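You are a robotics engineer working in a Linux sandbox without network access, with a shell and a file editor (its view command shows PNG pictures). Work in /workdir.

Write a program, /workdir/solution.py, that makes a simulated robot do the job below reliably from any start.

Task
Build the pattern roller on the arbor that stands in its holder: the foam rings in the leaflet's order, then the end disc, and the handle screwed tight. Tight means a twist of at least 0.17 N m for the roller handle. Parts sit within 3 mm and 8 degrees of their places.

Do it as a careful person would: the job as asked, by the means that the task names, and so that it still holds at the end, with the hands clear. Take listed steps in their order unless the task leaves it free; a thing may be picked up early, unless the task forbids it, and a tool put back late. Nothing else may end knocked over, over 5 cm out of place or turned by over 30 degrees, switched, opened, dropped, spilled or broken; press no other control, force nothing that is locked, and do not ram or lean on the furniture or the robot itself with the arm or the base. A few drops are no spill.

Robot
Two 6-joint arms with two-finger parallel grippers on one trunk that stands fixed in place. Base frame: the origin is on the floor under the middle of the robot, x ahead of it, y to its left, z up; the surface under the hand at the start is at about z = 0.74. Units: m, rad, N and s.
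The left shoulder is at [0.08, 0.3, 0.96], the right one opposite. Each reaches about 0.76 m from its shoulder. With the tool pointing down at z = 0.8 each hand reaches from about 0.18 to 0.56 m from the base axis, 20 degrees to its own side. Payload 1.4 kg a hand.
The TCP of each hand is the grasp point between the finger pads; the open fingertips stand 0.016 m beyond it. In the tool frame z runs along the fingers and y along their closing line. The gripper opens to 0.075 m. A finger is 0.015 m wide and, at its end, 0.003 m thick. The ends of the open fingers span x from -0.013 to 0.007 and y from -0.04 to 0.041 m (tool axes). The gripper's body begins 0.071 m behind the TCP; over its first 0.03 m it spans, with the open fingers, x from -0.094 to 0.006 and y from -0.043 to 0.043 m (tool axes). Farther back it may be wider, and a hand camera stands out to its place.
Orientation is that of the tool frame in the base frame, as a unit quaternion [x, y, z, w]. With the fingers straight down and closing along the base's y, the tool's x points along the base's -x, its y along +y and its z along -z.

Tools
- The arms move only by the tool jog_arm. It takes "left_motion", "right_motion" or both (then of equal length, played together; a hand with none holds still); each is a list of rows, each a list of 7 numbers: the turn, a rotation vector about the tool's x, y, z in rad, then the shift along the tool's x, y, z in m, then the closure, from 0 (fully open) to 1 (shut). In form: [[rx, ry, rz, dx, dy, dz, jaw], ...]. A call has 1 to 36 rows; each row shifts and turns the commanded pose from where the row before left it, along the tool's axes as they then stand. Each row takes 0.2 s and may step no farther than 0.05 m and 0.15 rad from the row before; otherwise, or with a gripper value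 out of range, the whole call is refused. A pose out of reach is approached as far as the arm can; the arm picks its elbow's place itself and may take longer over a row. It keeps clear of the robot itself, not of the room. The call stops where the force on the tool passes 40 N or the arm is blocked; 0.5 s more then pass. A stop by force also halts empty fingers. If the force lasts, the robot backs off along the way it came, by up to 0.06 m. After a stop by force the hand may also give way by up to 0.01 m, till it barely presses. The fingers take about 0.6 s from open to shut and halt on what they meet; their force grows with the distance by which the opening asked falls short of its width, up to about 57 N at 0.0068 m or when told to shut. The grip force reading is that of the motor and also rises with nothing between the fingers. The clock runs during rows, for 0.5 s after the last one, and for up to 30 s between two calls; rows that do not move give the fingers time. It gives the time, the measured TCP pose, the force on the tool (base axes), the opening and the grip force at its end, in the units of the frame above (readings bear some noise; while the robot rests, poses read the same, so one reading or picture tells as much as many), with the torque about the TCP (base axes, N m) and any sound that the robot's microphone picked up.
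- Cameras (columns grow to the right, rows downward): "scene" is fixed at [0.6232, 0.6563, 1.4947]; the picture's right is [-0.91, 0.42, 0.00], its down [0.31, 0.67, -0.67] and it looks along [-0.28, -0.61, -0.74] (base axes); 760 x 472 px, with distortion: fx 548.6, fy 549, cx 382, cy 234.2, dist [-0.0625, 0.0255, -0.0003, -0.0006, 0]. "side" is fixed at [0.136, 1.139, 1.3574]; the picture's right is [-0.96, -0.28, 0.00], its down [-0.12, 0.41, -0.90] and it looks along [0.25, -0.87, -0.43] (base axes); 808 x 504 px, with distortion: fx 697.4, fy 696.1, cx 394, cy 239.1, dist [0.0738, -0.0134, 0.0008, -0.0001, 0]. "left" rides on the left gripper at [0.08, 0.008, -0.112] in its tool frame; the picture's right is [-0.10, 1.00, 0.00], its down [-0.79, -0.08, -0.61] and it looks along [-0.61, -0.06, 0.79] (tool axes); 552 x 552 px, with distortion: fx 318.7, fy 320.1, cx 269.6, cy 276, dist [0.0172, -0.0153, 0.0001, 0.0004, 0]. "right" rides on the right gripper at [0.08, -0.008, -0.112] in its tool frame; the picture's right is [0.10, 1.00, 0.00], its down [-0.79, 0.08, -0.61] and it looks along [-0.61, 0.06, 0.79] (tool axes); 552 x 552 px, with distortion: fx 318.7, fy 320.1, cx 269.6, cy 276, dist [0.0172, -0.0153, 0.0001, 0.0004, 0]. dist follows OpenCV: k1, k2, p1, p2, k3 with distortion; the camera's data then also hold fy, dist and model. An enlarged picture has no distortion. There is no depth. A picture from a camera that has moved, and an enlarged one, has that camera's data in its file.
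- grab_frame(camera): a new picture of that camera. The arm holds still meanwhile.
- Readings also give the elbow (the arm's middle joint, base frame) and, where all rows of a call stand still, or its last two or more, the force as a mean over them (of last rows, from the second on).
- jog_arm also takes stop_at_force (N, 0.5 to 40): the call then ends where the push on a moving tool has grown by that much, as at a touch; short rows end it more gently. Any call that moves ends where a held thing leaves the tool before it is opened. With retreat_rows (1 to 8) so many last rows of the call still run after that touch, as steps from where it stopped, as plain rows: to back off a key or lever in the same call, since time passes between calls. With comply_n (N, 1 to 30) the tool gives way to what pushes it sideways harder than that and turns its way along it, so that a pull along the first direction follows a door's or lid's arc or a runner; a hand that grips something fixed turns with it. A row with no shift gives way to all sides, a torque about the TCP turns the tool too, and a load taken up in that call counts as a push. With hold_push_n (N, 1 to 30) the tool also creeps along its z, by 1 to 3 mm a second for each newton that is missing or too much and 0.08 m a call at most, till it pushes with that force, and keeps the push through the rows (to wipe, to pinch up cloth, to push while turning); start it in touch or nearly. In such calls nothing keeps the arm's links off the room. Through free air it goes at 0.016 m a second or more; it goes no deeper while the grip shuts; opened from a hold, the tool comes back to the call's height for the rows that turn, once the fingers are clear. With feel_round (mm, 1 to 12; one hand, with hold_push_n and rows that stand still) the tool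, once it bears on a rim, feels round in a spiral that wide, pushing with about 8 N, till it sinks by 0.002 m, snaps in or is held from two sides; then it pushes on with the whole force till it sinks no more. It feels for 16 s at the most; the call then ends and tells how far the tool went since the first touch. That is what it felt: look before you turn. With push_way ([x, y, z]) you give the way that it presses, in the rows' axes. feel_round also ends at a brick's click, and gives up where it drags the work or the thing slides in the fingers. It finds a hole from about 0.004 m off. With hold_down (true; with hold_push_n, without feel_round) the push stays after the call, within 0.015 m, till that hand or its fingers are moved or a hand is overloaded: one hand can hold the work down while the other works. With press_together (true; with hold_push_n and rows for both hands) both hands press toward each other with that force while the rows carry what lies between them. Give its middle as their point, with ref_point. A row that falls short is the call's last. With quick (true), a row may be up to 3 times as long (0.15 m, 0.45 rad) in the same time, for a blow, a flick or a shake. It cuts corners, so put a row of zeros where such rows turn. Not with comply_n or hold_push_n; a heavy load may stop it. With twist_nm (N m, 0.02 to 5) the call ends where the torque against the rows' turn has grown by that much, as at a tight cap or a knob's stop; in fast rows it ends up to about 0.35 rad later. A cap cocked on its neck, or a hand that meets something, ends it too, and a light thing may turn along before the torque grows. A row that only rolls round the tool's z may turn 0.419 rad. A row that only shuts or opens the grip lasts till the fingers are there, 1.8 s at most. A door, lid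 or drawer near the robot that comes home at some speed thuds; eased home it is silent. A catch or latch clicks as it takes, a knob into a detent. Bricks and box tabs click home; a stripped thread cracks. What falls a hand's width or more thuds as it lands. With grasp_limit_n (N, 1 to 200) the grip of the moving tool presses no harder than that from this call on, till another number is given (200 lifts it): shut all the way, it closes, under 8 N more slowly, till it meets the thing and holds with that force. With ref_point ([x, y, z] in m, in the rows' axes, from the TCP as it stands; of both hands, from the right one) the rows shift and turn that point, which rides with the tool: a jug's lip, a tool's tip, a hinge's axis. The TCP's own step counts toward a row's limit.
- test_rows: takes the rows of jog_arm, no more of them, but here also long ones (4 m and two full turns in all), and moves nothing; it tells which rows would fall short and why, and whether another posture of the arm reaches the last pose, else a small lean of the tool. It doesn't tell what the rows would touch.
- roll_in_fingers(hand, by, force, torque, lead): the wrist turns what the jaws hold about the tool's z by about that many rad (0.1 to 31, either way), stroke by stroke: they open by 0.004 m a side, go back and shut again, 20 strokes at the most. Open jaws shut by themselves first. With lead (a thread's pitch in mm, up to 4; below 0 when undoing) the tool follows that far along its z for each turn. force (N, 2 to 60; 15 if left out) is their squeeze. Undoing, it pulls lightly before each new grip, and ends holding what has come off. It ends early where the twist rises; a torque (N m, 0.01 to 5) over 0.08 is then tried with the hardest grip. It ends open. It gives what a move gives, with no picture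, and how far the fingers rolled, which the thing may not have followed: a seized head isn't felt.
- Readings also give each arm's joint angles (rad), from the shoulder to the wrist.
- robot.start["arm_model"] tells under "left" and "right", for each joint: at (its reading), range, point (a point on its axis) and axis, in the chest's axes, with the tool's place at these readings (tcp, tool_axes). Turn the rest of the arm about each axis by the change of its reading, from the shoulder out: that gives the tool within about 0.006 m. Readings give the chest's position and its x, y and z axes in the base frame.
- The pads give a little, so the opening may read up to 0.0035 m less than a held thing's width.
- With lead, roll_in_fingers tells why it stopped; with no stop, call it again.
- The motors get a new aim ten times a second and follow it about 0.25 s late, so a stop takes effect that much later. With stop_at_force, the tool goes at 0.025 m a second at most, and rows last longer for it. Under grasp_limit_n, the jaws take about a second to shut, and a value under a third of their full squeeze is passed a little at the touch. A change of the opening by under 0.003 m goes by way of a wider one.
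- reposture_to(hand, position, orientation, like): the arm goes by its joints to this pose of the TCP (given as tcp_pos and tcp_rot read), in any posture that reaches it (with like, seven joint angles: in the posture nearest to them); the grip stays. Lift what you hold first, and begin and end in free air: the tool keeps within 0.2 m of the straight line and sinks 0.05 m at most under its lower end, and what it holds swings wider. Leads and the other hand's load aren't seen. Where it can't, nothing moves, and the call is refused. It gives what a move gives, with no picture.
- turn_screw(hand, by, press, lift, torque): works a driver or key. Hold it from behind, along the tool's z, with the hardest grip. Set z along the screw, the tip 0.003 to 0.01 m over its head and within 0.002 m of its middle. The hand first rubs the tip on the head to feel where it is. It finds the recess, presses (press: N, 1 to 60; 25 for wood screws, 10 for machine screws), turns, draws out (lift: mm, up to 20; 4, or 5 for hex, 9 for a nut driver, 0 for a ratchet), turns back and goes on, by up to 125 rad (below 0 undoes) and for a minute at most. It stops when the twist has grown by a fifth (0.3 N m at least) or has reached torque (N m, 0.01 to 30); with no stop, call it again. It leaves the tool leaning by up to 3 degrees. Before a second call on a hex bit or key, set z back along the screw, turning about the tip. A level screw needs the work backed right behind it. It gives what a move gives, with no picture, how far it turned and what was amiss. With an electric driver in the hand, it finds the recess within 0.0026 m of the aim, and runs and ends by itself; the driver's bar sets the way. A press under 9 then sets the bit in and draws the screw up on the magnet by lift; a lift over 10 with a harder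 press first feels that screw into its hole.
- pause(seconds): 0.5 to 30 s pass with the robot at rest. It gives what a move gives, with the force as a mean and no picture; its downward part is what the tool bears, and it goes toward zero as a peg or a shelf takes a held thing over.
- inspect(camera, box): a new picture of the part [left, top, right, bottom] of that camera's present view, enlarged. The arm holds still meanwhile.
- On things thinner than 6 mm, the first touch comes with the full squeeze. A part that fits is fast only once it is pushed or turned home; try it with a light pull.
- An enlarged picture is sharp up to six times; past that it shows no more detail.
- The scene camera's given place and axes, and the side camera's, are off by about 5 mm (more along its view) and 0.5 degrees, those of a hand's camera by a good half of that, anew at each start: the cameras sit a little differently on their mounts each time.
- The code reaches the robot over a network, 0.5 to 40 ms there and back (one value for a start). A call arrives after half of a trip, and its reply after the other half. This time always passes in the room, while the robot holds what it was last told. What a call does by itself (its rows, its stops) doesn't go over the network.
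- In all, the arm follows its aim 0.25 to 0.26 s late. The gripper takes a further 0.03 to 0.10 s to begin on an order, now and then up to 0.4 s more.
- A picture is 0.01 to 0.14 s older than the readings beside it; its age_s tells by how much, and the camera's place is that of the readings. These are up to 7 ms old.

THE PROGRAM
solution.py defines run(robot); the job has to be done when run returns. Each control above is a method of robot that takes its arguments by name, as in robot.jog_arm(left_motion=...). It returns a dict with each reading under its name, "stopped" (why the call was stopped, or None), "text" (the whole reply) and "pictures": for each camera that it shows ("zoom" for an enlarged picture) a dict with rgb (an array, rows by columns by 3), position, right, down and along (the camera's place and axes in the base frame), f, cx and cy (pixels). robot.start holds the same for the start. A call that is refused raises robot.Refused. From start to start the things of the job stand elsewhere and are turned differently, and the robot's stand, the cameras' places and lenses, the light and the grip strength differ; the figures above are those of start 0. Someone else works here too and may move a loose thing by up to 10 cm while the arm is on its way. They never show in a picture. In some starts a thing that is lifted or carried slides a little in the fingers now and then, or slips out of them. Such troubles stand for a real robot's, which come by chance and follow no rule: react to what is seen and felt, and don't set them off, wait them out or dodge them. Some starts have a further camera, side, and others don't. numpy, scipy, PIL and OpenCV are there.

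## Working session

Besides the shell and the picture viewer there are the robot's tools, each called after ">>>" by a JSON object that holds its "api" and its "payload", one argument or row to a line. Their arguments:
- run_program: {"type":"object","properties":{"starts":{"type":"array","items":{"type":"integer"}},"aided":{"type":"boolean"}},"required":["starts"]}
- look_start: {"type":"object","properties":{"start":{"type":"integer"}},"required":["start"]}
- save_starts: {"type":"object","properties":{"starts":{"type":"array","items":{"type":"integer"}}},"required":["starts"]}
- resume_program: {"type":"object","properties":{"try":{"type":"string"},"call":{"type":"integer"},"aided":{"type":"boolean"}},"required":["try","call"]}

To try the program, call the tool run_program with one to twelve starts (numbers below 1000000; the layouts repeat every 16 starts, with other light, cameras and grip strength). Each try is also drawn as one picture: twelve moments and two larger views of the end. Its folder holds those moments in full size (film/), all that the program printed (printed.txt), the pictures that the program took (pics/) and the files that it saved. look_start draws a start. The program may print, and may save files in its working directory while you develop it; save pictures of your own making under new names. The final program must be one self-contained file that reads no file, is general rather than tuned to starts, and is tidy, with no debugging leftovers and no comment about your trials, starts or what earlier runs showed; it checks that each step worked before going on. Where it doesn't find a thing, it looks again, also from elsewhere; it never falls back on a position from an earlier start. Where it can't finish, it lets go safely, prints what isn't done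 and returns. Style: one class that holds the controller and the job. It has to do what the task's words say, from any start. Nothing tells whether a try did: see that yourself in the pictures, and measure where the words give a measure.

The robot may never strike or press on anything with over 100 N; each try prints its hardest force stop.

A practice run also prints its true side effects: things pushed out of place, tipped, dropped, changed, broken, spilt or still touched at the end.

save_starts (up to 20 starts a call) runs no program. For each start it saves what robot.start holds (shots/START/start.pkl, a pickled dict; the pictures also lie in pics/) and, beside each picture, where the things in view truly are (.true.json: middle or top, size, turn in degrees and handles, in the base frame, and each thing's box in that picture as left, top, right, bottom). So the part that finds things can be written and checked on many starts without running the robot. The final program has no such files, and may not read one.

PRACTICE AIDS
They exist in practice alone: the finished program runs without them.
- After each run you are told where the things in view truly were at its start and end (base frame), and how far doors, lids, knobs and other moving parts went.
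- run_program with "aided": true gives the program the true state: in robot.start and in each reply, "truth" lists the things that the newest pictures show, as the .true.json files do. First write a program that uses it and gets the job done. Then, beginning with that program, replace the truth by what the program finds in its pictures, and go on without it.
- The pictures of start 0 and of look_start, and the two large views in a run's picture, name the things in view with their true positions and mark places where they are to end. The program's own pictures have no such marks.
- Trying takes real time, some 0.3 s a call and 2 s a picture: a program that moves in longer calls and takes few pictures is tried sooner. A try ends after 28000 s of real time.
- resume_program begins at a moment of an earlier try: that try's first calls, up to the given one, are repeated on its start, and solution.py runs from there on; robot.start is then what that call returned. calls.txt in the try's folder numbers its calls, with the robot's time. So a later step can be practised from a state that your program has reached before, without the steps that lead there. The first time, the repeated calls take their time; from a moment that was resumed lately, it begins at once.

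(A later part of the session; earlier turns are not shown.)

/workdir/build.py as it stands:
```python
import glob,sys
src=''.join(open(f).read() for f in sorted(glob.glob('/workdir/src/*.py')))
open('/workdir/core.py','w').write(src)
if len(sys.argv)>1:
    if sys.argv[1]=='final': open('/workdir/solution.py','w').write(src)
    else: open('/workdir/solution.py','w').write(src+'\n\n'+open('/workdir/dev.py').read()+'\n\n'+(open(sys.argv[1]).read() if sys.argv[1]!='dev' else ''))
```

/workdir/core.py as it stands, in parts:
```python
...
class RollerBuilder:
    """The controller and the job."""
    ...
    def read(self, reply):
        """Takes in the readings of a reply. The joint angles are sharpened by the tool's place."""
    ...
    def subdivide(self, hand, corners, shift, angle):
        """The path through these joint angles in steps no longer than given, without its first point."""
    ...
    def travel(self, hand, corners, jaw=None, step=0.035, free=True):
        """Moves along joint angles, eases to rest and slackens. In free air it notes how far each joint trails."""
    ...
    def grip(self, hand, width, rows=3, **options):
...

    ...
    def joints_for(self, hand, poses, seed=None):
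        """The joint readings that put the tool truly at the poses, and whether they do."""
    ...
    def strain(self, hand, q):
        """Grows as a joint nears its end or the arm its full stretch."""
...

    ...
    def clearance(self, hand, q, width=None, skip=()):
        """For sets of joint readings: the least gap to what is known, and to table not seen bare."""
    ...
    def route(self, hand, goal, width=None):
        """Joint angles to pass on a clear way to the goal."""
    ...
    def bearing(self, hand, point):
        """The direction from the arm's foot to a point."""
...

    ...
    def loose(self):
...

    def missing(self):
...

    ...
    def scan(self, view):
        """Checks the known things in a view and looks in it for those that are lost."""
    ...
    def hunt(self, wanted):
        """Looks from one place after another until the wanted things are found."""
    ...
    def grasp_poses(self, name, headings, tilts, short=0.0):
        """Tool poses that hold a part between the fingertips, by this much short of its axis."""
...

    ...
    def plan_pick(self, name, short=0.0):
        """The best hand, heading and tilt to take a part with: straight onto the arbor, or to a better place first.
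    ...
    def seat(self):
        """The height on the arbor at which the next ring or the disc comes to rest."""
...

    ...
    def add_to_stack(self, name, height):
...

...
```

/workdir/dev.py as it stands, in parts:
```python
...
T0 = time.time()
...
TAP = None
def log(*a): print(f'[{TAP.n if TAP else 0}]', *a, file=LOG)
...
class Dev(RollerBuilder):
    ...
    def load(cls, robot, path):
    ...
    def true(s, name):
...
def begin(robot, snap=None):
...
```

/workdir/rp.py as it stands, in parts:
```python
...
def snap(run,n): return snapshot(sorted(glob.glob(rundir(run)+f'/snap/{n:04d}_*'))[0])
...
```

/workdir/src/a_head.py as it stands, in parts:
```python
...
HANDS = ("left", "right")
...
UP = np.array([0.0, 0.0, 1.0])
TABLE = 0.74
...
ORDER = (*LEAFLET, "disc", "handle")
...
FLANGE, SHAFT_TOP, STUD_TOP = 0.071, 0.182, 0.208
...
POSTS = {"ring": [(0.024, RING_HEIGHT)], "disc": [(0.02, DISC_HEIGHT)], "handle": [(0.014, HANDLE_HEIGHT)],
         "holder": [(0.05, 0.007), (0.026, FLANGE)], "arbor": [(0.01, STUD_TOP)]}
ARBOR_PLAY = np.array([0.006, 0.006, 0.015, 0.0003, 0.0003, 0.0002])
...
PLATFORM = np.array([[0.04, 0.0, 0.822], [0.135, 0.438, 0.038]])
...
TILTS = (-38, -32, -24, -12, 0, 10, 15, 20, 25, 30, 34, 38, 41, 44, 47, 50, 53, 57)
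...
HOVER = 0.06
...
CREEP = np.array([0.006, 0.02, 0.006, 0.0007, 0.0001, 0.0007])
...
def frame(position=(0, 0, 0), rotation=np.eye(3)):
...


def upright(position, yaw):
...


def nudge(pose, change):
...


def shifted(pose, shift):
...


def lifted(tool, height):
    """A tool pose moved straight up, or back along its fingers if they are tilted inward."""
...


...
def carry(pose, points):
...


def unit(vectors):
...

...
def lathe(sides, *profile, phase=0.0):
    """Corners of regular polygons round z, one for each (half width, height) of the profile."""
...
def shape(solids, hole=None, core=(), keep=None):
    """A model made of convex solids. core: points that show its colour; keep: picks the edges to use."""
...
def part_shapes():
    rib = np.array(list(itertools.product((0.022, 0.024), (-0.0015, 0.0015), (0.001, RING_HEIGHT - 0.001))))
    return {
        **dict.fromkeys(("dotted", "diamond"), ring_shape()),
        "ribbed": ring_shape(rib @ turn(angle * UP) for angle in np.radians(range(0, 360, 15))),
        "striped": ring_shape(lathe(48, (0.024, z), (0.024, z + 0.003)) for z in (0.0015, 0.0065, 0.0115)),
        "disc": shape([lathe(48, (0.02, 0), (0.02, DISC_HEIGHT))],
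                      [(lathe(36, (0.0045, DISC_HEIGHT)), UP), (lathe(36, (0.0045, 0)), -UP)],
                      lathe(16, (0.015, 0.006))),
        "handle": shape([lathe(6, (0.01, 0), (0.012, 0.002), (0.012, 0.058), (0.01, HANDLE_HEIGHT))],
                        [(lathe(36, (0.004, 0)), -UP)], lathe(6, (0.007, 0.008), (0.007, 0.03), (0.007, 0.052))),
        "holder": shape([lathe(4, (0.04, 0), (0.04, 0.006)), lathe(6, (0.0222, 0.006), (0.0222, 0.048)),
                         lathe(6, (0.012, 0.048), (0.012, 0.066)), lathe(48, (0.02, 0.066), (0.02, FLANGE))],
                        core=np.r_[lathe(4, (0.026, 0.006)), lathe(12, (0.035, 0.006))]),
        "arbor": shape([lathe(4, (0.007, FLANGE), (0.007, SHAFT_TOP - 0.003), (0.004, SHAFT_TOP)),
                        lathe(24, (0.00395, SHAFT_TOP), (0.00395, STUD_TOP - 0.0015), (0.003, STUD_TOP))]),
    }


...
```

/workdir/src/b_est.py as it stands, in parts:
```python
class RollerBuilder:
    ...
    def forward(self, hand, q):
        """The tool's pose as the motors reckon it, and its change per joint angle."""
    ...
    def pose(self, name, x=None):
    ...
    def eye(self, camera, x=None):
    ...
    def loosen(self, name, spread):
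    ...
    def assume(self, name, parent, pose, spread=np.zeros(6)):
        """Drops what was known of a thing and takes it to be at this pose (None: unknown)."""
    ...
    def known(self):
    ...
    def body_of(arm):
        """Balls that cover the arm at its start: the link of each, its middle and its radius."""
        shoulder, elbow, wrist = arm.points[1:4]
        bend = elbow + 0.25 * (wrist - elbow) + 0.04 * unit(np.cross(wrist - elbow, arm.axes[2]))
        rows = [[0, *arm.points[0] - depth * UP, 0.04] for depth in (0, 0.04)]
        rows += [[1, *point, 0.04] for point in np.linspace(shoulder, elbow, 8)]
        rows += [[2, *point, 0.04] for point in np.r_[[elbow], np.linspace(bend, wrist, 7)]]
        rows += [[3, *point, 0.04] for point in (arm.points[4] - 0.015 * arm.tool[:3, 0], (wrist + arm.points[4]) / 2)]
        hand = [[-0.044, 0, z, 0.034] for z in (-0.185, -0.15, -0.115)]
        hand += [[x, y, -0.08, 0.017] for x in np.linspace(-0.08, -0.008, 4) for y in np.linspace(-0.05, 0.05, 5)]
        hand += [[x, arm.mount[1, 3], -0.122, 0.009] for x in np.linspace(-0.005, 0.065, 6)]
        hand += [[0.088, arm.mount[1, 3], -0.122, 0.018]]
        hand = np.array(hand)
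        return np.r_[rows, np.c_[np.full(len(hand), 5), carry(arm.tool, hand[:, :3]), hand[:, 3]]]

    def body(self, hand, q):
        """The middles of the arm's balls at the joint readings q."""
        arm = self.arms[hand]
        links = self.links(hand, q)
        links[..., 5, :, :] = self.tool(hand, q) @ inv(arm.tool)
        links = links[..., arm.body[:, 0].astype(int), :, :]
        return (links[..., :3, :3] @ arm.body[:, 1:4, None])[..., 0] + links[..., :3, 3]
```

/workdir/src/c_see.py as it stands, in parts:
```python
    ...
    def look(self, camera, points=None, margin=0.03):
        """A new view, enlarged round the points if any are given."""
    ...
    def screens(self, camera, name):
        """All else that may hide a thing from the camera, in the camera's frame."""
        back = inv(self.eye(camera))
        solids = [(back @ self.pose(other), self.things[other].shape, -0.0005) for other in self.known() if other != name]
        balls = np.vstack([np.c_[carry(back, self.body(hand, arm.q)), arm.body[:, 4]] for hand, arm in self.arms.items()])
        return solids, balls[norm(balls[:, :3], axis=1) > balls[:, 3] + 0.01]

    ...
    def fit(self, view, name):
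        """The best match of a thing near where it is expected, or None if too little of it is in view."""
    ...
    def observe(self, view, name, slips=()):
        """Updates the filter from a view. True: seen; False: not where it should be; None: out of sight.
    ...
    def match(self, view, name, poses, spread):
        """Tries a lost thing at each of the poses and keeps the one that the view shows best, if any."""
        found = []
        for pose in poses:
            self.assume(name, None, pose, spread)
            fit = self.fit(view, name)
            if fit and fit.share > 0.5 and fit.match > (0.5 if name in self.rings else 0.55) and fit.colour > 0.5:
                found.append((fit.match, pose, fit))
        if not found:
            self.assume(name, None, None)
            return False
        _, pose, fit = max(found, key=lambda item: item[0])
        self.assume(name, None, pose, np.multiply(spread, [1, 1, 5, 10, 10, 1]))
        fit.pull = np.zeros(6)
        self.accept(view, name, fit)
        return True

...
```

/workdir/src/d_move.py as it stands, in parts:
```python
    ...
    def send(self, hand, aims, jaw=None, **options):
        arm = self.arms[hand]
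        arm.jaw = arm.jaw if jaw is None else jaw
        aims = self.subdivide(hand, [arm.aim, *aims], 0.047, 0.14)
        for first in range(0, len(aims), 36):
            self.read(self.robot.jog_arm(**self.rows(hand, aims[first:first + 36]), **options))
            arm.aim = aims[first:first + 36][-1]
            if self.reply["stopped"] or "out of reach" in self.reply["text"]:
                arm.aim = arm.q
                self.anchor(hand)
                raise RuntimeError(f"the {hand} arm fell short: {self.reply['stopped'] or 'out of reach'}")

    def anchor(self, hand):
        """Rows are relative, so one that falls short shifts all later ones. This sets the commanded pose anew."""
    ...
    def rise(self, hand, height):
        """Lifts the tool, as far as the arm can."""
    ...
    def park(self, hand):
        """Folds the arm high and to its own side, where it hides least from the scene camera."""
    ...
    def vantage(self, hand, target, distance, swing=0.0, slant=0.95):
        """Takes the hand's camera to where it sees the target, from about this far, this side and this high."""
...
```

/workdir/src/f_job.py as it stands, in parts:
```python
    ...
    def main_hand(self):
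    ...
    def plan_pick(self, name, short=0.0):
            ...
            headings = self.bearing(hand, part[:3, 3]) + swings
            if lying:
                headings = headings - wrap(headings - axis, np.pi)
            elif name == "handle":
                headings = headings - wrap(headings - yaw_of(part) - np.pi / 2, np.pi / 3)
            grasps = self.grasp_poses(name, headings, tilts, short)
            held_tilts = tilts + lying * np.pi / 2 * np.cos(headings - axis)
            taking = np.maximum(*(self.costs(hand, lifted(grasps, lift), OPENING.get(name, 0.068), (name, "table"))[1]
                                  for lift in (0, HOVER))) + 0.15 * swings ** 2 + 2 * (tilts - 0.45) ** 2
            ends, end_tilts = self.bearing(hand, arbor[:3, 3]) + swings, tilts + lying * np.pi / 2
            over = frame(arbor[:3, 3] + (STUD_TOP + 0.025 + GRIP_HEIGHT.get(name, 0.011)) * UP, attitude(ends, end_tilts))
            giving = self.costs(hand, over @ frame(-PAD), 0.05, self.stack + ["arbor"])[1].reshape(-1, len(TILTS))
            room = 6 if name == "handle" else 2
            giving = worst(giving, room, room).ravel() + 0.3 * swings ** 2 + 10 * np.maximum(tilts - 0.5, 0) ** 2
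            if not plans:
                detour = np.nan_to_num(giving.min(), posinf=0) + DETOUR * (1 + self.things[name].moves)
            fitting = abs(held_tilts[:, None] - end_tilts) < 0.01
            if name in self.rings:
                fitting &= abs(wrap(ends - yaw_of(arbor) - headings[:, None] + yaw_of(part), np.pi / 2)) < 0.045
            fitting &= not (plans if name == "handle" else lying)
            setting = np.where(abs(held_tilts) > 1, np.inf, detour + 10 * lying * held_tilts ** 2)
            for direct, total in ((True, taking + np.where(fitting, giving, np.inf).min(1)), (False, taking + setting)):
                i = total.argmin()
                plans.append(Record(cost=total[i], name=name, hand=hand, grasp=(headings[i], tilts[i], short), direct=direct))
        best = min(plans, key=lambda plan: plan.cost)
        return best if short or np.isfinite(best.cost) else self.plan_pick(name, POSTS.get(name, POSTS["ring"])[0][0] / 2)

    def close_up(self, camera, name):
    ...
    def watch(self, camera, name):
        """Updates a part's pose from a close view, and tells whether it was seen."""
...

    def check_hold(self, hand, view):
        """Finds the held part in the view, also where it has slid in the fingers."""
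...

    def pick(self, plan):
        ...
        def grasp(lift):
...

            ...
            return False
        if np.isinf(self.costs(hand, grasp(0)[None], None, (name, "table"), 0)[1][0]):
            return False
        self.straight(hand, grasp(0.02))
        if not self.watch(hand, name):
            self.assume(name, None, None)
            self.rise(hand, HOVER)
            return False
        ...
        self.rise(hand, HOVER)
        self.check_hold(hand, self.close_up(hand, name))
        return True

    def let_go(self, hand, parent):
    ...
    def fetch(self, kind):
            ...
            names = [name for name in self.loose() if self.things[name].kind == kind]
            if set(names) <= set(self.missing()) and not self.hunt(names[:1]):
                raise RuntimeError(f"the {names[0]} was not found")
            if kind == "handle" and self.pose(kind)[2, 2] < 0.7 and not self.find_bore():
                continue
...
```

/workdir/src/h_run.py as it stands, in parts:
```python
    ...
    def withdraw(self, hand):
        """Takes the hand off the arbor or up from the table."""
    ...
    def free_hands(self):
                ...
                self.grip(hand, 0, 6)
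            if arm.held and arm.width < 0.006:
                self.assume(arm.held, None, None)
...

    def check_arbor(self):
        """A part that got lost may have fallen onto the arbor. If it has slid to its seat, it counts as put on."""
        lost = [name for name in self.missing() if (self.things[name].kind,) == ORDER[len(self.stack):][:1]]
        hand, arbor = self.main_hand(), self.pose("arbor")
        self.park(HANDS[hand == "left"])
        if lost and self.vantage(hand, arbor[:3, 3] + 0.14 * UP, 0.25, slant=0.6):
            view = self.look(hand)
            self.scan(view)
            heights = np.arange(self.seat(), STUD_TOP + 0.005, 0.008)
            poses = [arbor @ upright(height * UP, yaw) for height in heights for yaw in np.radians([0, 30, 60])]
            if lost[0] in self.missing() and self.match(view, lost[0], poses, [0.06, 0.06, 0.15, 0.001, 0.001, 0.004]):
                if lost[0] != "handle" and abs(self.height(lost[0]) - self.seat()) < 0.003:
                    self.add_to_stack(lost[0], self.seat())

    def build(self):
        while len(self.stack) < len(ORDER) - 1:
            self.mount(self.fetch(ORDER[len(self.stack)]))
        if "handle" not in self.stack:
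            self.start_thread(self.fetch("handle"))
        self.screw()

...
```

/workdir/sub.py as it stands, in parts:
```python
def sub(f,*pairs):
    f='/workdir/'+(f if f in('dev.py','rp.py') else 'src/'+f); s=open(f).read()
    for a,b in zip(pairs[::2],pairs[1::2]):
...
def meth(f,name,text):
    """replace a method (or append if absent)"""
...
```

```bash
cd /workdir && cp -r src src_v3 && cat > tmp/e1.py <<'EOF'
import sys; sys.path.insert(0,'/workdir')
from sub import *
meth('b_est.py','tool','''
    def true_links(self, hand, q, x):
        """How each link has truly moved at the joint readings q."""
        offsets, sag, slack, base = (x[..., self.slots[f"{hand} {name}"]] for name in ("offsets", "sag", "slack", "base"))
        levers = self.forward(hand, q)[1][..., 5, :]
        foot = frame(self.arms[hand].points[0])
        return (nudge(foot, base) @ inv(foot))[..., None, :, :] @ self.links(hand, q + offsets + slack + sag * levers)

    def tool(self, hand, q=None, x=None):
        """The tool's true pose at the joint readings q."""
        arm = self.arms[hand]
        return self.true_links(hand, arm.q if q is None else q, self.x if x is None else x)[..., 5, :, :] @ arm.tool
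''')
meth('b_est.py','body','''
    def body(self, hand, q):
        """The middles of the arm's balls at the joint readings q."""
        body = self.arms[hand].body
        links = self.true_links(hand, q, self.x)[..., body[:, 0].astype(int), :, :]
        return (links[..., :3, :3] @ body[:, 1:4, None])[..., 0] + links[..., :3, 3]
''')
sub('b_est.py','''        rows += [[2, *point, 0.04] for point in np.r_[[elbow], np.linspace(bend, wrist, 7)]]
''','''        rows += [[2, *point, 0.05] for point in np.linspace(elbow, wrist, 9)]
        rows += [[2, *point, 0.04] for point in np.linspace(bend, wrist, 7)[:4]]
''')
sub('c_see.py','''for other in self.known() if other != name]
''','''for other in self.known() if other != name]
        solids.append((back, self.shapes["platform"], 0))
''','''            if fit and fit.share > 0.5 and fit.match > (0.5 if name in self.rings else 0.55) and fit.colour > 0.5:
                found.append((fit.match, pose, fit))
''','''            if fit and fit.share > 0.5 and fit.match > (0.5 if name in self.rings else 0.55) and fit.colour > 0.5:
                place = (self.eye(view.camera) @ fit.pose)[:3, 3]
                if all(norm(self.pose(other)[:3, 3] - place) > 0.008 for other in self.known() if other != name):
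                    found.append((fit.match, pose, fit))
''')
sub('a_head.py','''        "arbor": shape([lathe(4, (0.007''','''        "platform": shape([PLATFORM[0] + PLATFORM[1] * list(itertools.product((-1, 1), repeat=3))]),
        "arbor": shape([lathe(4, (0.007''')
sub('d_move.py','''            if self.reply["stopped"] or "out of reach" in self.reply["text"]:
                arm.aim = arm.q
                self.anchor(hand)
                raise RuntimeError(f"the {hand} arm fell short: {self.reply['stopped'] or 'out of reach'}")
''','''            reason = self.reply["stopped"] or ("out of reach" if "out of reach" in self.reply["text"] else None)
            if reason:
                arm.aim = arm.q
                self.anchor(hand)
                raise RuntimeError(f"the {hand} arm fell short: {reason}")
''')
meth('f_job.py','check_hold','''
    def holds(self, hand):
        """Whether the fingers stand as far apart as the part in them is wide."""
        arm = self.arms[hand]
        return arm.width > 1.5 * POSTS.get(arm.held, POSTS["ring"])[0][0]

    def check_hold(self, hand, view):
        """Finds the held part in the view, also where it has slid in the fingers."""
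        name = self.arms[hand].held
        self.loosen(name, CREEP)
        if not (self.holds(hand) and self.observe(view, name, (5 * CREEP, 12 * CREEP))):
            raise RuntimeError(f"the {name} is not seen in the {hand} hand")
''')
sub('f_job.py','''        if not self.watch(hand, name):
            self.assume(name, None, None)
            self.rise(hand, HOVER)''','''        if self.watch(hand, name) is False:
            self.assume(name, None, None)
            self.rise(hand, HOVER)''','''        self.check_hold(hand, self.close_up(hand, name))
        return True''','''        self.check_hold(hand, self.close_up(hand, name))
        self.withdraw(hand)
        return True''','''            if set(names) <= set(self.missing()) and not self.hunt(names[:1]):
                raise RuntimeError(f"the {names[0]} was not found")
''','''            lost = [name for name in names if name in self.missing()]
            if (lost == names or any(self.things[name].touched for name in lost)) and not self.hunt(lost[:1]):
                raise RuntimeError(f"the {lost[0]} was not found")
''')
sub('h_run.py','if arm.held and arm.width < 0.006:','if arm.held and not self.holds(hand):')
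meth('h_run.py','check_arbor','''
    def check_arbor(self):
        """A part that got lost may have fallen onto the arbor. If it has slid to its seat, it counts as put on."""
        hand, arbor = self.main_hand(), self.pose("arbor")
        poses = [arbor @ upright(height * UP, yaw)
                 for height in np.arange(self.seat(), STUD_TOP + 0.005, 0.008) for yaw in np.radians([0, 30, 60])]
        for swing in (0, 0.6, -0.6):
            lost = [name for name in self.missing() if self.things[name].touched
                    and (self.things[name].kind,) == ORDER[len(self.stack):][:1]]
            if not lost:
                return
            self.park(HANDS[hand == "left"])
            self.vantage(hand, arbor[:3, 3] + 0.14 * UP, 0.25, swing, 0.6)
            self.scan(self.look(hand))
            view = self.look(hand, carry(arbor, np.outer([FLANGE, STUD_TOP + 0.03], UP)))
            self.observe(view, "holder")
            if lost[0] in self.missing() and self.match(view, lost[0], poses, [0.15, 0.15, 0.15, 0.002, 0.002, 0.004]):
                if lost[0] != "handle" and abs(self.height(lost[0]) - self.seat()) < 0.004:
                    self.add_to_stack(lost[0], self.seat())
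''')
EOF
python3 tmp/e1.py && python3 build.py && cat t_geo.py
```

```text
from core import *
import pickle,json,time,sys,draw
from mont import mont
np.set_printoptions(precision=1,suppress=True,linewidth=200)
L=pickle.load(open('runs/004_start0/log.pkl','rb')); st=L[0][2]
b=RollerBuilder(Record(start=st)); v=b.develop('scene',st['pictures']['scene'])
N=['holder']+[n for n in b.things if 'ring' in n]+['disc','handle']
for n in N:
    print(n,b.search(v,n),end=' ')
    if n=='holder': b.assume('arbor','holder',np.eye(4),[.004,.004,.01,.0003,.0003,.0002])
for c in ('side','left','right'):
    v=b.develop(c,st['pictures'][c]); print(c,[b.observe(v,n) for n in N])
Z=[(c,r['pictures']['zoom']) for k,c,r in L if k=='zoom']; ims=[]
def near(p): return min([n for n in N if 'ring' in n],key=lambda n:norm(b.pose(n)[:2,3]-p))
for i,n in [(1,'holder'),(7,'holder'),(0,'arbor'),(6,'arbor'),(2,'disc'),(9,'handle'),(4,near([.431,.355])),(11,near([.407,.217])),(12,'left finger -1'),(12,'left finger 1'),(13,'right finger -1'),(13,'right finger 1')]:
    v=b.develop(*Z[i]); f=b.fit(v,n); b.accept(v,n,f); ims.append(draw.crop(b,v,n,f,390,n))
mont(ims,'tmp/m.png',4,390)
for n in N: p=b.pose(n); print(n,p[:3,3]*1e3,'%.1f'%np.degrees(np.arctan2(p[1,0],p[0,0])),b.doubt(n,None)*1e3)
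for h in HANDS: print(b.x[b.slots[h+' eye']]*1e3,b.x[b.slots[h+' offsets']]*1e3)
```

```bash
cd /workdir && ls tmp shots | head -80; ls shots/3 shots/3/pics
```

```text
shots:
0
1
10
11
12
13
14
15
16
17
18
19
2
3
4
5
6
7
8
9

tmp:
e1.py
m.png
scene0.png
scene1.png
scene2.png
scene3.png
side0.png
side1.png
side2.png
side3.png
shots/3:
pics
start.pkl

shots/3/pics:
000_left.json
000_left.png
000_left.true.json
000_right.json
000_right.png
000_right.true.json
000_scene.json
000_scene.png
000_scene.true.json
000_side.json
000_side.png
000_side.true.json
```

```bash
cd /workdir && cat > t_plan.py <<'EOF'
# offline planning check on true layouts.  t_plan.py [moved N]
from rp import *
import time
def world(k):
    st=pickle.load(open(f'shots/{k}/start.pkl','rb')); b=RollerBuilder(Record(start=st)); b.read(st)
    T={}
    for f in glob.glob(f'shots/{k}/pics/*.true.json'):
        d=json.load(open(f)); d=d if isinstance(d,list) else d.get('things',d)
        for t in d: T[(t['name'],tuple(np.round(t['centre'],2)))]=t
    free=list(b.parts)
    for t in T.values():
        p=upright([*t['centre'][:2],TABLE],np.radians(t['yaw']))
        if t['name']=='roller arbor': b.assume('holder',None,p); b.assume('arbor','holder',np.eye(4))
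        for n in free:
            if {'handle':'roller handle','disc':'end disc'}.get(n,b.things[n].kind) in t['name']: b.assume(n,None,p); free.remove(n); break
    b.room[:]=0.3
    return b,free
if __name__=='__main__':
    rng=np.random.default_rng(1)
    for k in range(16):
        b,free=world(k); out=[]
        for kind in ORDER:
            names=[n for n in b.loose() if b.things[n].kind==kind and n in b.known()]
            if not names: continue
            p=min((b.plan_pick(n) for n in names),key=lambda p:p.cost)
            out.append(f"{kind[:3]}{p.hand[0]}{p.cost:.1f}{'' if p.direct else '*'}")
            P=b.pose(p.name)
            for _ in range(int(sys.argv[1]) if len(sys.argv)>1 else 0):
                a=rng.uniform(0,6.28); Q=shifted(P,rng.uniform(.04,.1)*np.array([np.cos(a),np.sin(a),0]))
                if min(norm(Q[:2,3]-b.pose(o)[:2,3])-(.025 if o=='holder' else 0) for o in b.known() if o!=p.name and 'fing' not in o)<0.055: continue
                b.assume(p.name,None,Q); c=b.plan_pick(p.name).cost
                if np.isinf(c): out.append(f'INF{np.round(Q[:2,3]*1e3)}')
            b.add_to_stack(p.name,b.seat())
        print(k,free,np.round(b.pose('holder')[:2,3]*1e3),' '.join(out),flush=True)
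EOF
time python3 t_plan.py
```

```text
0 [] [460.0 100.0] dotl0.0 ribl0.1 dial0.0 strr0.4 dial0.0 ribl0.1 dotl0.0 disl0.0 hanl1.5
1 [] [460.0 150.0] dotl0.0 ribl0.0 dial0.0 strl0.2 dial0.2 ribl0.0 dotl0.0 disl0.0 hanl0.5
2 [] [460.0   0.0] dotr0.1 ribr0.1 dial0.0 strr0.2 diar0.1 ribl0.6 dotl0.3 disr0.0 hanr0.0
3 [] [510.0 150.0] dotl0.0 ribl0.4 dial0.1 strlinf dial0.2 ribl1.2 dotl0.0 disl0.4 hanl0.0
4 [] [460.0 100.0] dotl0.0 ribl0.0 diar0.4 strl0.1 dial2.6* ribl0.1 dotl0.1 disl0.0 hanl2.1
5 [] [460.0  50.0] dotl0.0 ribl0.0 dial0.1 strr0.2 dial1.0 ribl3.6* dotl0.0 disr0.3 hanl0.7
6 [] [460.0 -50.0] dotr0.0 ribr0.0 dial0.2 strr0.1 diar0.4 ribr0.6 dotl0.6 disr0.0 hanr0.0
7 [] [460.0 -50.0] dotr0.0 ribr0.0 diar0.1 strr0.5 dial0.2 ribl0.1 dotr0.4 disr0.2 hanr0.0
8 [] [510.0  50.0] dotl0.0 ribl0.0 dial0.0 strr0.4 dial0.1 ribl0.1 dotl0.0 disl0.0 hanr2.1*
9 [] [510.0  50.0] dotl0.3 ribl0.0 dial0.1 strr0.8 diar0.6 ribl2.6 dotl0.3 disr1.3 hanl0.1
10 [] [460.0 100.0] dotl0.0 ribl0.0 dial0.1 strr0.4 dial0.1 ribl0.3 dotl0.2 disl0.0 hanl0.0
11 [] [510.0 150.0] dotl0.0 ribl0.0 dial0.0 strl0.9 dial0.0 ribl0.1 dotl0.1 disl0.0 hanr1.8*
12 [] [510.0 -50.0] dotr0.2 ribr0.0 diar0.1 strr0.1 dial0.5 ribl0.5 dotl0.5 disr0.2 hanr0.1
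13 [] [560.0   0.0] dotl0.7 ribl0.7 diar0.7 strl3.0 diar1.7 ribr0.7 dotl0.7 disl1.2 hanr1.3
14 [] [ 502.0 -361.0] dotr0.0 ribr0.0 diar0.0 strr0.0 diar0.1 ribr0.1 dotr0.4 disr0.3 hanr2.1
15 [] [460.0 150.0] dotl0.0 ribl0.0 dial0.0 strl0.3 dial0.1 ribl0.3 dotl0.1 disl0.2 hanl0.0
real	4m34.036s
user	4m32.066s
sys	0m1.794s
```

```bash
cd /workdir && cat > tmp/e2.py <<'EOF'
import sys; sys.path.insert(0,'/workdir')
from t_plan import *
np.set_printoptions(precision=3)
b,_=world(3); h='left'; arm=b.arms[h]; n='striped ring 1'; top=carry(b.pose('arbor'),STUD_TOP*UP)[0]
for short in (0,0.012):
  print('short',short, TILTS[10:])
  for sw in range(-60,61,10):
    row=[]
    for t in TILTS[10:]:
        g=b.grasp_poses(n,b.bearing(h,b.pose(n)[:3,3])+np.radians(sw),np.radians(t),short)
        q,ok=b.joints_for(h,g); ok2=b.joints_for(h,lifted(g,HOVER))[1]
        L=b.links(h,q); e,w=carry(L[2],arm.points[2:4]); ax=L[2][:3,:3]@arm.axes[2]; u=unit(w-e); v=np.cross(u,ax)
        c=np.array([u,ax,v])@(top-e)*1e3
        row.append(f'{c[0]:4.0f}{c[1]:4.0f}{c[2]:4.0f} q{q[2]:.1f} g{b.clearance(h,q[None],.068,(n,"table",*HANDS))[0][0]*1e3:3.0f}' if ok and ok2 else ' '*22)
    print(f'{sw:4d}','|'.join(row))
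EOF
python3 tmp/e2.py
```

```text
short 0 (34, 38, 41, 44, 47, 50, 53, 57)
 -60                       |                      |                      |                      |                      |                      |                      |                      
 -50                       |                      |                      |                      |                      |                      |                      |                      
 -40                       |                      |                      |                      |                      |                      |                      | 196 -62  -1 q0.6 g -9
 -30                       |                      |                      |                      |                      | 201 -41 -14 q0.6 g-14| 208 -44  -8 q0.8 g-13| 214 -49   3 q0.9 g-14
 -20                       |                      |                      |                      | 206 -25 -19 q0.7 g-24| 215 -27 -13 q0.8 g-29| 221 -30  -4 q0.9 g-30| 225 -33  10 q1.1 g-26
 -10                       |                      |                      | 203 -10 -24 q0.6 g-26| 214 -11 -18 q0.8 g-34| 222 -12 -10 q0.9 g-40| 228 -14   0 q1.0 g-44| 232 -15  15 q1.1 g-42
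   0                       |                      |                      | 206   4 -24 q0.7 g-28| 216   4 -17 q0.8 g-35| 224   4  -9 q1.0 g-41| 230   4   2 q1.1 g-48| 234   4  17 q1.2 g-52
  10                       |                      |                      | 203  17 -24 q0.6 g-24| 214  18 -18 q0.8 g-31| 222  19 -10 q0.9 g-37| 227  21   0 q1.0 g-38| 232  22  15 q1.1 g-35
  20                       |                      |                      |                      | 206  32 -19 q0.7 g-19| 214  34 -13 q0.8 g-22| 220  37  -4 q0.9 g-23| 225  40  10 q1.1 g-19
  30                       |                      |                      |                      |                      | 201  48 -15 q0.6 g -8| 207  51  -8 q0.8 g -6| 213  56   3 q0.9 g -9
  40                       |                      |                      |                      |                      |                      |                      | 195  69  -2 q0.6 g-10
  50                       |                      |                      |                      |                      |                      |                      |                      
  60                       |                      |                      |                      |                      |                      |                      |                      
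short 0.012 (34, 38, 41, 44, 47, 50, 53, 57)
 -60                       |                      |                      |                      |                      |                      |                      |                      
 -50                       |                      |                      |                      |                      |                      |                      |                      
 -40                       |                      |                      |                      |                      |                      | 196 -64 -11 q0.6 g  2| 203 -70  -3 q0.8 g -9
 -30                       |                      |                      |                      | 203 -43 -22 q0.7 g -9| 211 -46 -16 q0.8 g-10| 217 -50  -8 q0.9 g-14| 222 -55   5 q1.0 g-25
 -20                       |                      |                      | 208 -26 -26 q0.7 g-19| 218 -29 -20 q0.9 g-23| 225 -31 -11 q1.0 g-26| 230 -34  -1 q1.1 g-25| 234 -37  14 q1.2 g-22
 -10                       |                      | 205 -10 -30 q0.6 g-20| 217 -12 -25 q0.8 g-26| 226 -13 -17 q0.9 g-32| 233 -14  -7 q1.1 g-37| 238 -16   5 q1.1 g-41| 241 -18  21 q1.2 g-42
   0                       |                      | 208   4 -30 q0.7 g-22| 220   4 -24 q0.8 g-27| 229   4 -16 q1.0 g-33| 236   4  -5 q1.1 g-43| 240   4   7 q1.2 g-52| 243   4  23 q1.3 g-54
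  10                       |                      | 205  17 -30 q0.6 g-18| 217  19 -25 q0.8 g-24| 226  20 -17 q0.9 g-30| 233  22  -7 q1.1 g-33| 238  23   4 q1.1 g-35| 240  25  21 q1.2 g-35
  20                       |                      |                      | 208  33 -26 q0.7 g-14| 218  36 -20 q0.9 g-18| 225  38 -11 q1.0 g-19| 230  41  -1 q1.1 g-18| 233  45  14 q1.2 g-15
  30                       |                      |                      |                      | 202  50 -22 q0.7 g -3| 210  54 -16 q0.8 g -3| 216  57  -8 q0.9 g -2| 221  62   4 q1.0 g -9
  40                       |                      |                      |                      |                      |                      | 195  71 -12 q0.6 g-19| 202  77  -4 q0.8 g-19
  50                       |                      |                      |                      |                      |                      |                      |                      
  60                       |                      |                      |                      |                      |                      |                      |                      
```

```bash
cd /workdir && cat > tmp/e1.py <<'EOF'
import sys; sys.path.insert(0,'/workdir')
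from sub import *
sub('b_est.py','''        bend = elbow + 0.25 * (wrist - elbow) + 0.04 * unit(np.cross(wrist - elbow, arm.axes[2]))
''','''        back = unit(np.cross(wrist - elbow, arm.axes[2]))
''','''        rows += [[2, *point, 0.05] for point in np.linspace(elbow, wrist, 9)]
        rows += [[2, *point, 0.04] for point in np.linspace(bend, wrist, 7)[:4]]
''','''        rows += [[2, *point, 0.035] for point in np.r_[[elbow], np.linspace(0.75 * elbow + 0.25 * wrist + 0.04 * back, wrist, 9)]]
        rows += [[2, *point + side * arm.axes[2] - 0.026 * back, 0.015]
                 for point in np.linspace(elbow, wrist, 14)[4:] for side in (-0.019, 0.019)]
''')
sub('a_head.py','"arbor": [(0.01, STUD_TOP)]','"arbor": [(0.01, SHAFT_TOP), (0.005, STUD_TOP)]')
EOF
python3 tmp/e1.py && python3 build.py && python3 tmp/e2.py | grep -E 'short|g' | head -10
```

```text
short 0 (34, 38, 41, 44, 47, 50, 53, 57)
 -40                       |                      |                      |                      |                      |                      |                      | 196 -62  -1 q0.6 g -9
 -30                       |                      |                      |                      |                      | 201 -41 -14 q0.6 g -5| 208 -44  -8 q0.8 g-12| 214 -49   3 q0.9 g-14
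 -20                       |                      |                      |                      | 206 -25 -19 q0.7 g-12| 215 -27 -13 q0.8 g-10| 221 -30  -4 q0.9 g-14| 225 -33  10 q1.1 g -9
 -10                       |                      |                      | 203 -10 -24 q0.6 g -7| 214 -11 -18 q0.8 g-11| 222 -12 -10 q0.9 g-19| 228 -14   0 q1.0 g-25| 232 -15  15 q1.1 g-27
   0                       |                      |                      | 206   4 -24 q0.7 g -6| 216   4 -17 q0.8 g-13| 224   4  -9 q1.0 g-23| 230   4   2 q1.1 g-32| 234   4  17 q1.2 g-33
  10                       |                      |                      | 203  17 -24 q0.6 g-10| 214  18 -18 q0.8 g-17| 222  19 -10 q0.9 g-16| 227  21   0 q1.0 g-19| 232  22  15 q1.1 g-20
  20                       |                      |                      |                      | 206  32 -19 q0.7 g -6| 214  34 -13 q0.8 g -4| 220  37  -4 q0.9 g -7| 225  40  10 q1.1 g -9
  30                       |                      |                      |                      |                      | 201  48 -15 q0.6 g  9| 207  51  -8 q0.8 g  2| 213  56   3 q0.9 g -9
  40                       |                      |                      |                      |                      |                      |                      | 195  69  -2 q0.6 g-10
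```

```bash
cd /workdir && cat > tmp/e1.py <<'EOF'
import sys; sys.path.insert(0,'/workdir')
from sub import *
sub('b_est.py','for side in (-0.019, 0.019)]','for side in (-0.019, 0, 0.019)]')
meth('f_job.py','costs','''
    def costs(self, hand, poses, width, skip):
        """Joint readings for the poses, and how awkward each is once the other arm is out of the way."""
        q, reached = self.joints_for(hand, poses)
        cost = np.full(len(q), np.inf)
        if reached.any():
            gap, unknown = self.clearance(hand, q[reached], width, (*skip, *HANDS))
            cost[reached] = (np.interp(gap, [-0.004, 0.003, 0.012, 0.025], [25, 3, 0.8, 0], left=np.inf)
                             + 3 * np.clip(1 - unknown / 0.015, 0, 2) + 2 * self.strain(hand, q[reached]))
        return q, cost
''')
sub('f_job.py','''        best = min(plans, key=lambda plan: plan.cost)
        return best if short or np.isfinite(best.cost) else self.plan_pick(name, POSTS.get(name, POSTS["ring"])[0][0] / 2)
''','''        if not short and min(plan.cost for plan in plans) > 8:
            plans.append(self.plan_pick(name, POSTS.get(name, POSTS["ring"])[0][0] / 2))
        return min(plans, key=lambda plan: plan.cost)
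''','''        if np.isinf(self.costs(hand, grasp(0)[None], None, (name, "table"), 0)[1][0]):
''','''        if self.costs(hand, grasp(0)[None], None, (name, "table"))[1][0] > plan.cost + 5:
''','+ 0.15 * swings ** 2 + 2 * (tilts - 0.45) ** 2','+ 0.15 * swings ** 2 + 2 * (tilts - 0.45) ** 2 + 200 * short')
EOF
python3 tmp/e1.py && python3 build.py && cat > tmp/e3.py <<'EOF'
import sys; sys.path.insert(0,'/workdir')
from t_plan import *
for R,n0,name in (((17,35),93,'striped ring 1'),((17,36),113,'diamond ring 2')):
    b=snap(R,n0)
    for h in HANDS: b.arms[h].body=b.body_of(b.arms[h])
    t=time.time(); p=b.plan_pick(name); print(p,time.time()-t)
    t=time.time(); r=b.route(p.hand,b.joints_for(p.hand,lifted(b.grasp_poses(name,*p.grasp),HOVER))[0],.068); print(len(r),time.time()-t)
EOF
python3 tmp/e3.py
```

```text
namespace(cost=np.float64(3.3348833687358748), name='striped ring 1', hand='left', grasp=(np.float64(0.19875213097126943), np.float64(0.8726646259971648), 0.0), direct=True) 1.2170803546905518
3 0.1054527759552002
namespace(cost=np.float64(3.0145512665514294), name='diamond ring 2', hand='left', grasp=(np.float64(0.03315256861862015), np.float64(-0.20943951023931956), 0.0), direct=False) 1.506084680557251
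1 0.019764423370361328
```

```bash
cd /workdir && cat > x5.py <<'EOF'
class Dropper(Dev):
    carrying = False
    def drop(s, hand, phase):
        key = (len(s.stack), phase)
        if key in DROPS:
            DROPS.remove(key); arm = s.arms[hand]; n = arm.held
            s.grip(hand, arm.width + 0.008, 3); s.grip(hand, 0, 6); s.look('scene'); log('>> DROPPED', n, phase)
            log('NOW', [(t['centre'], t['yaw'], t['tilt']) for t in TAP.truth or [] if {'handle': 'roller handle'}.get(n, s.things[n].kind) in t['name']])
            raise RuntimeError('test drop')
    def go(s, hand, goal, width=None):
        if s.carrying and (len(s.stack), 'carry') in DROPS:
            path = s.subdivide(hand, [s.arms[hand].q, *s.route(hand, goal, width)], 0.03, 0.1)
            s.travel(hand, path[:max(1, int(RNG.uniform(.1, .85) * len(path)))]); s.carrying = False
            s.drop(hand, 'carry')
        super().go(hand, goal, width)
    def bring(s, hand):
        s.drop(hand, 'lift'); s.carrying = True
        try: y = super().bring(hand)
        finally: s.carrying = False
        s.drop(hand, 'over'); return y
    def line_up(s, hand, *a):
        super().line_up(hand, *a); s.drop(hand, 'lined')
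def run(robot):
    global DROPS, RNG
    RNG = np.random.default_rng(int(robot.start['pictures']['scene']['rgb'].sum()))
    ph = ['lift', 'carry', 'carry', 'over', 'lined']
    DROPS = [(int(i), str(RNG.choice(ph))) for i in [*RNG.choice(7, 2, replace=False), 7, 8]]
    b = begin(robot); b.__class__ = Dropper; log('DROPS', DROPS)
    try: b.run()
    except Exception: log(traceback.format_exc()); raise
    log('END', f't={b.reply.get("t")} real={time.time() - T0:.0f} cpu={time.process_time():.0f}')
EOF
python3 build.py x5.py; rm -rf runs/016_start{12,15,17,18,19,21,22,23,24,25}; df -h /workdir | tail -1
```

```text
/dev/vda        252G  2.6G   79G   4% /
```

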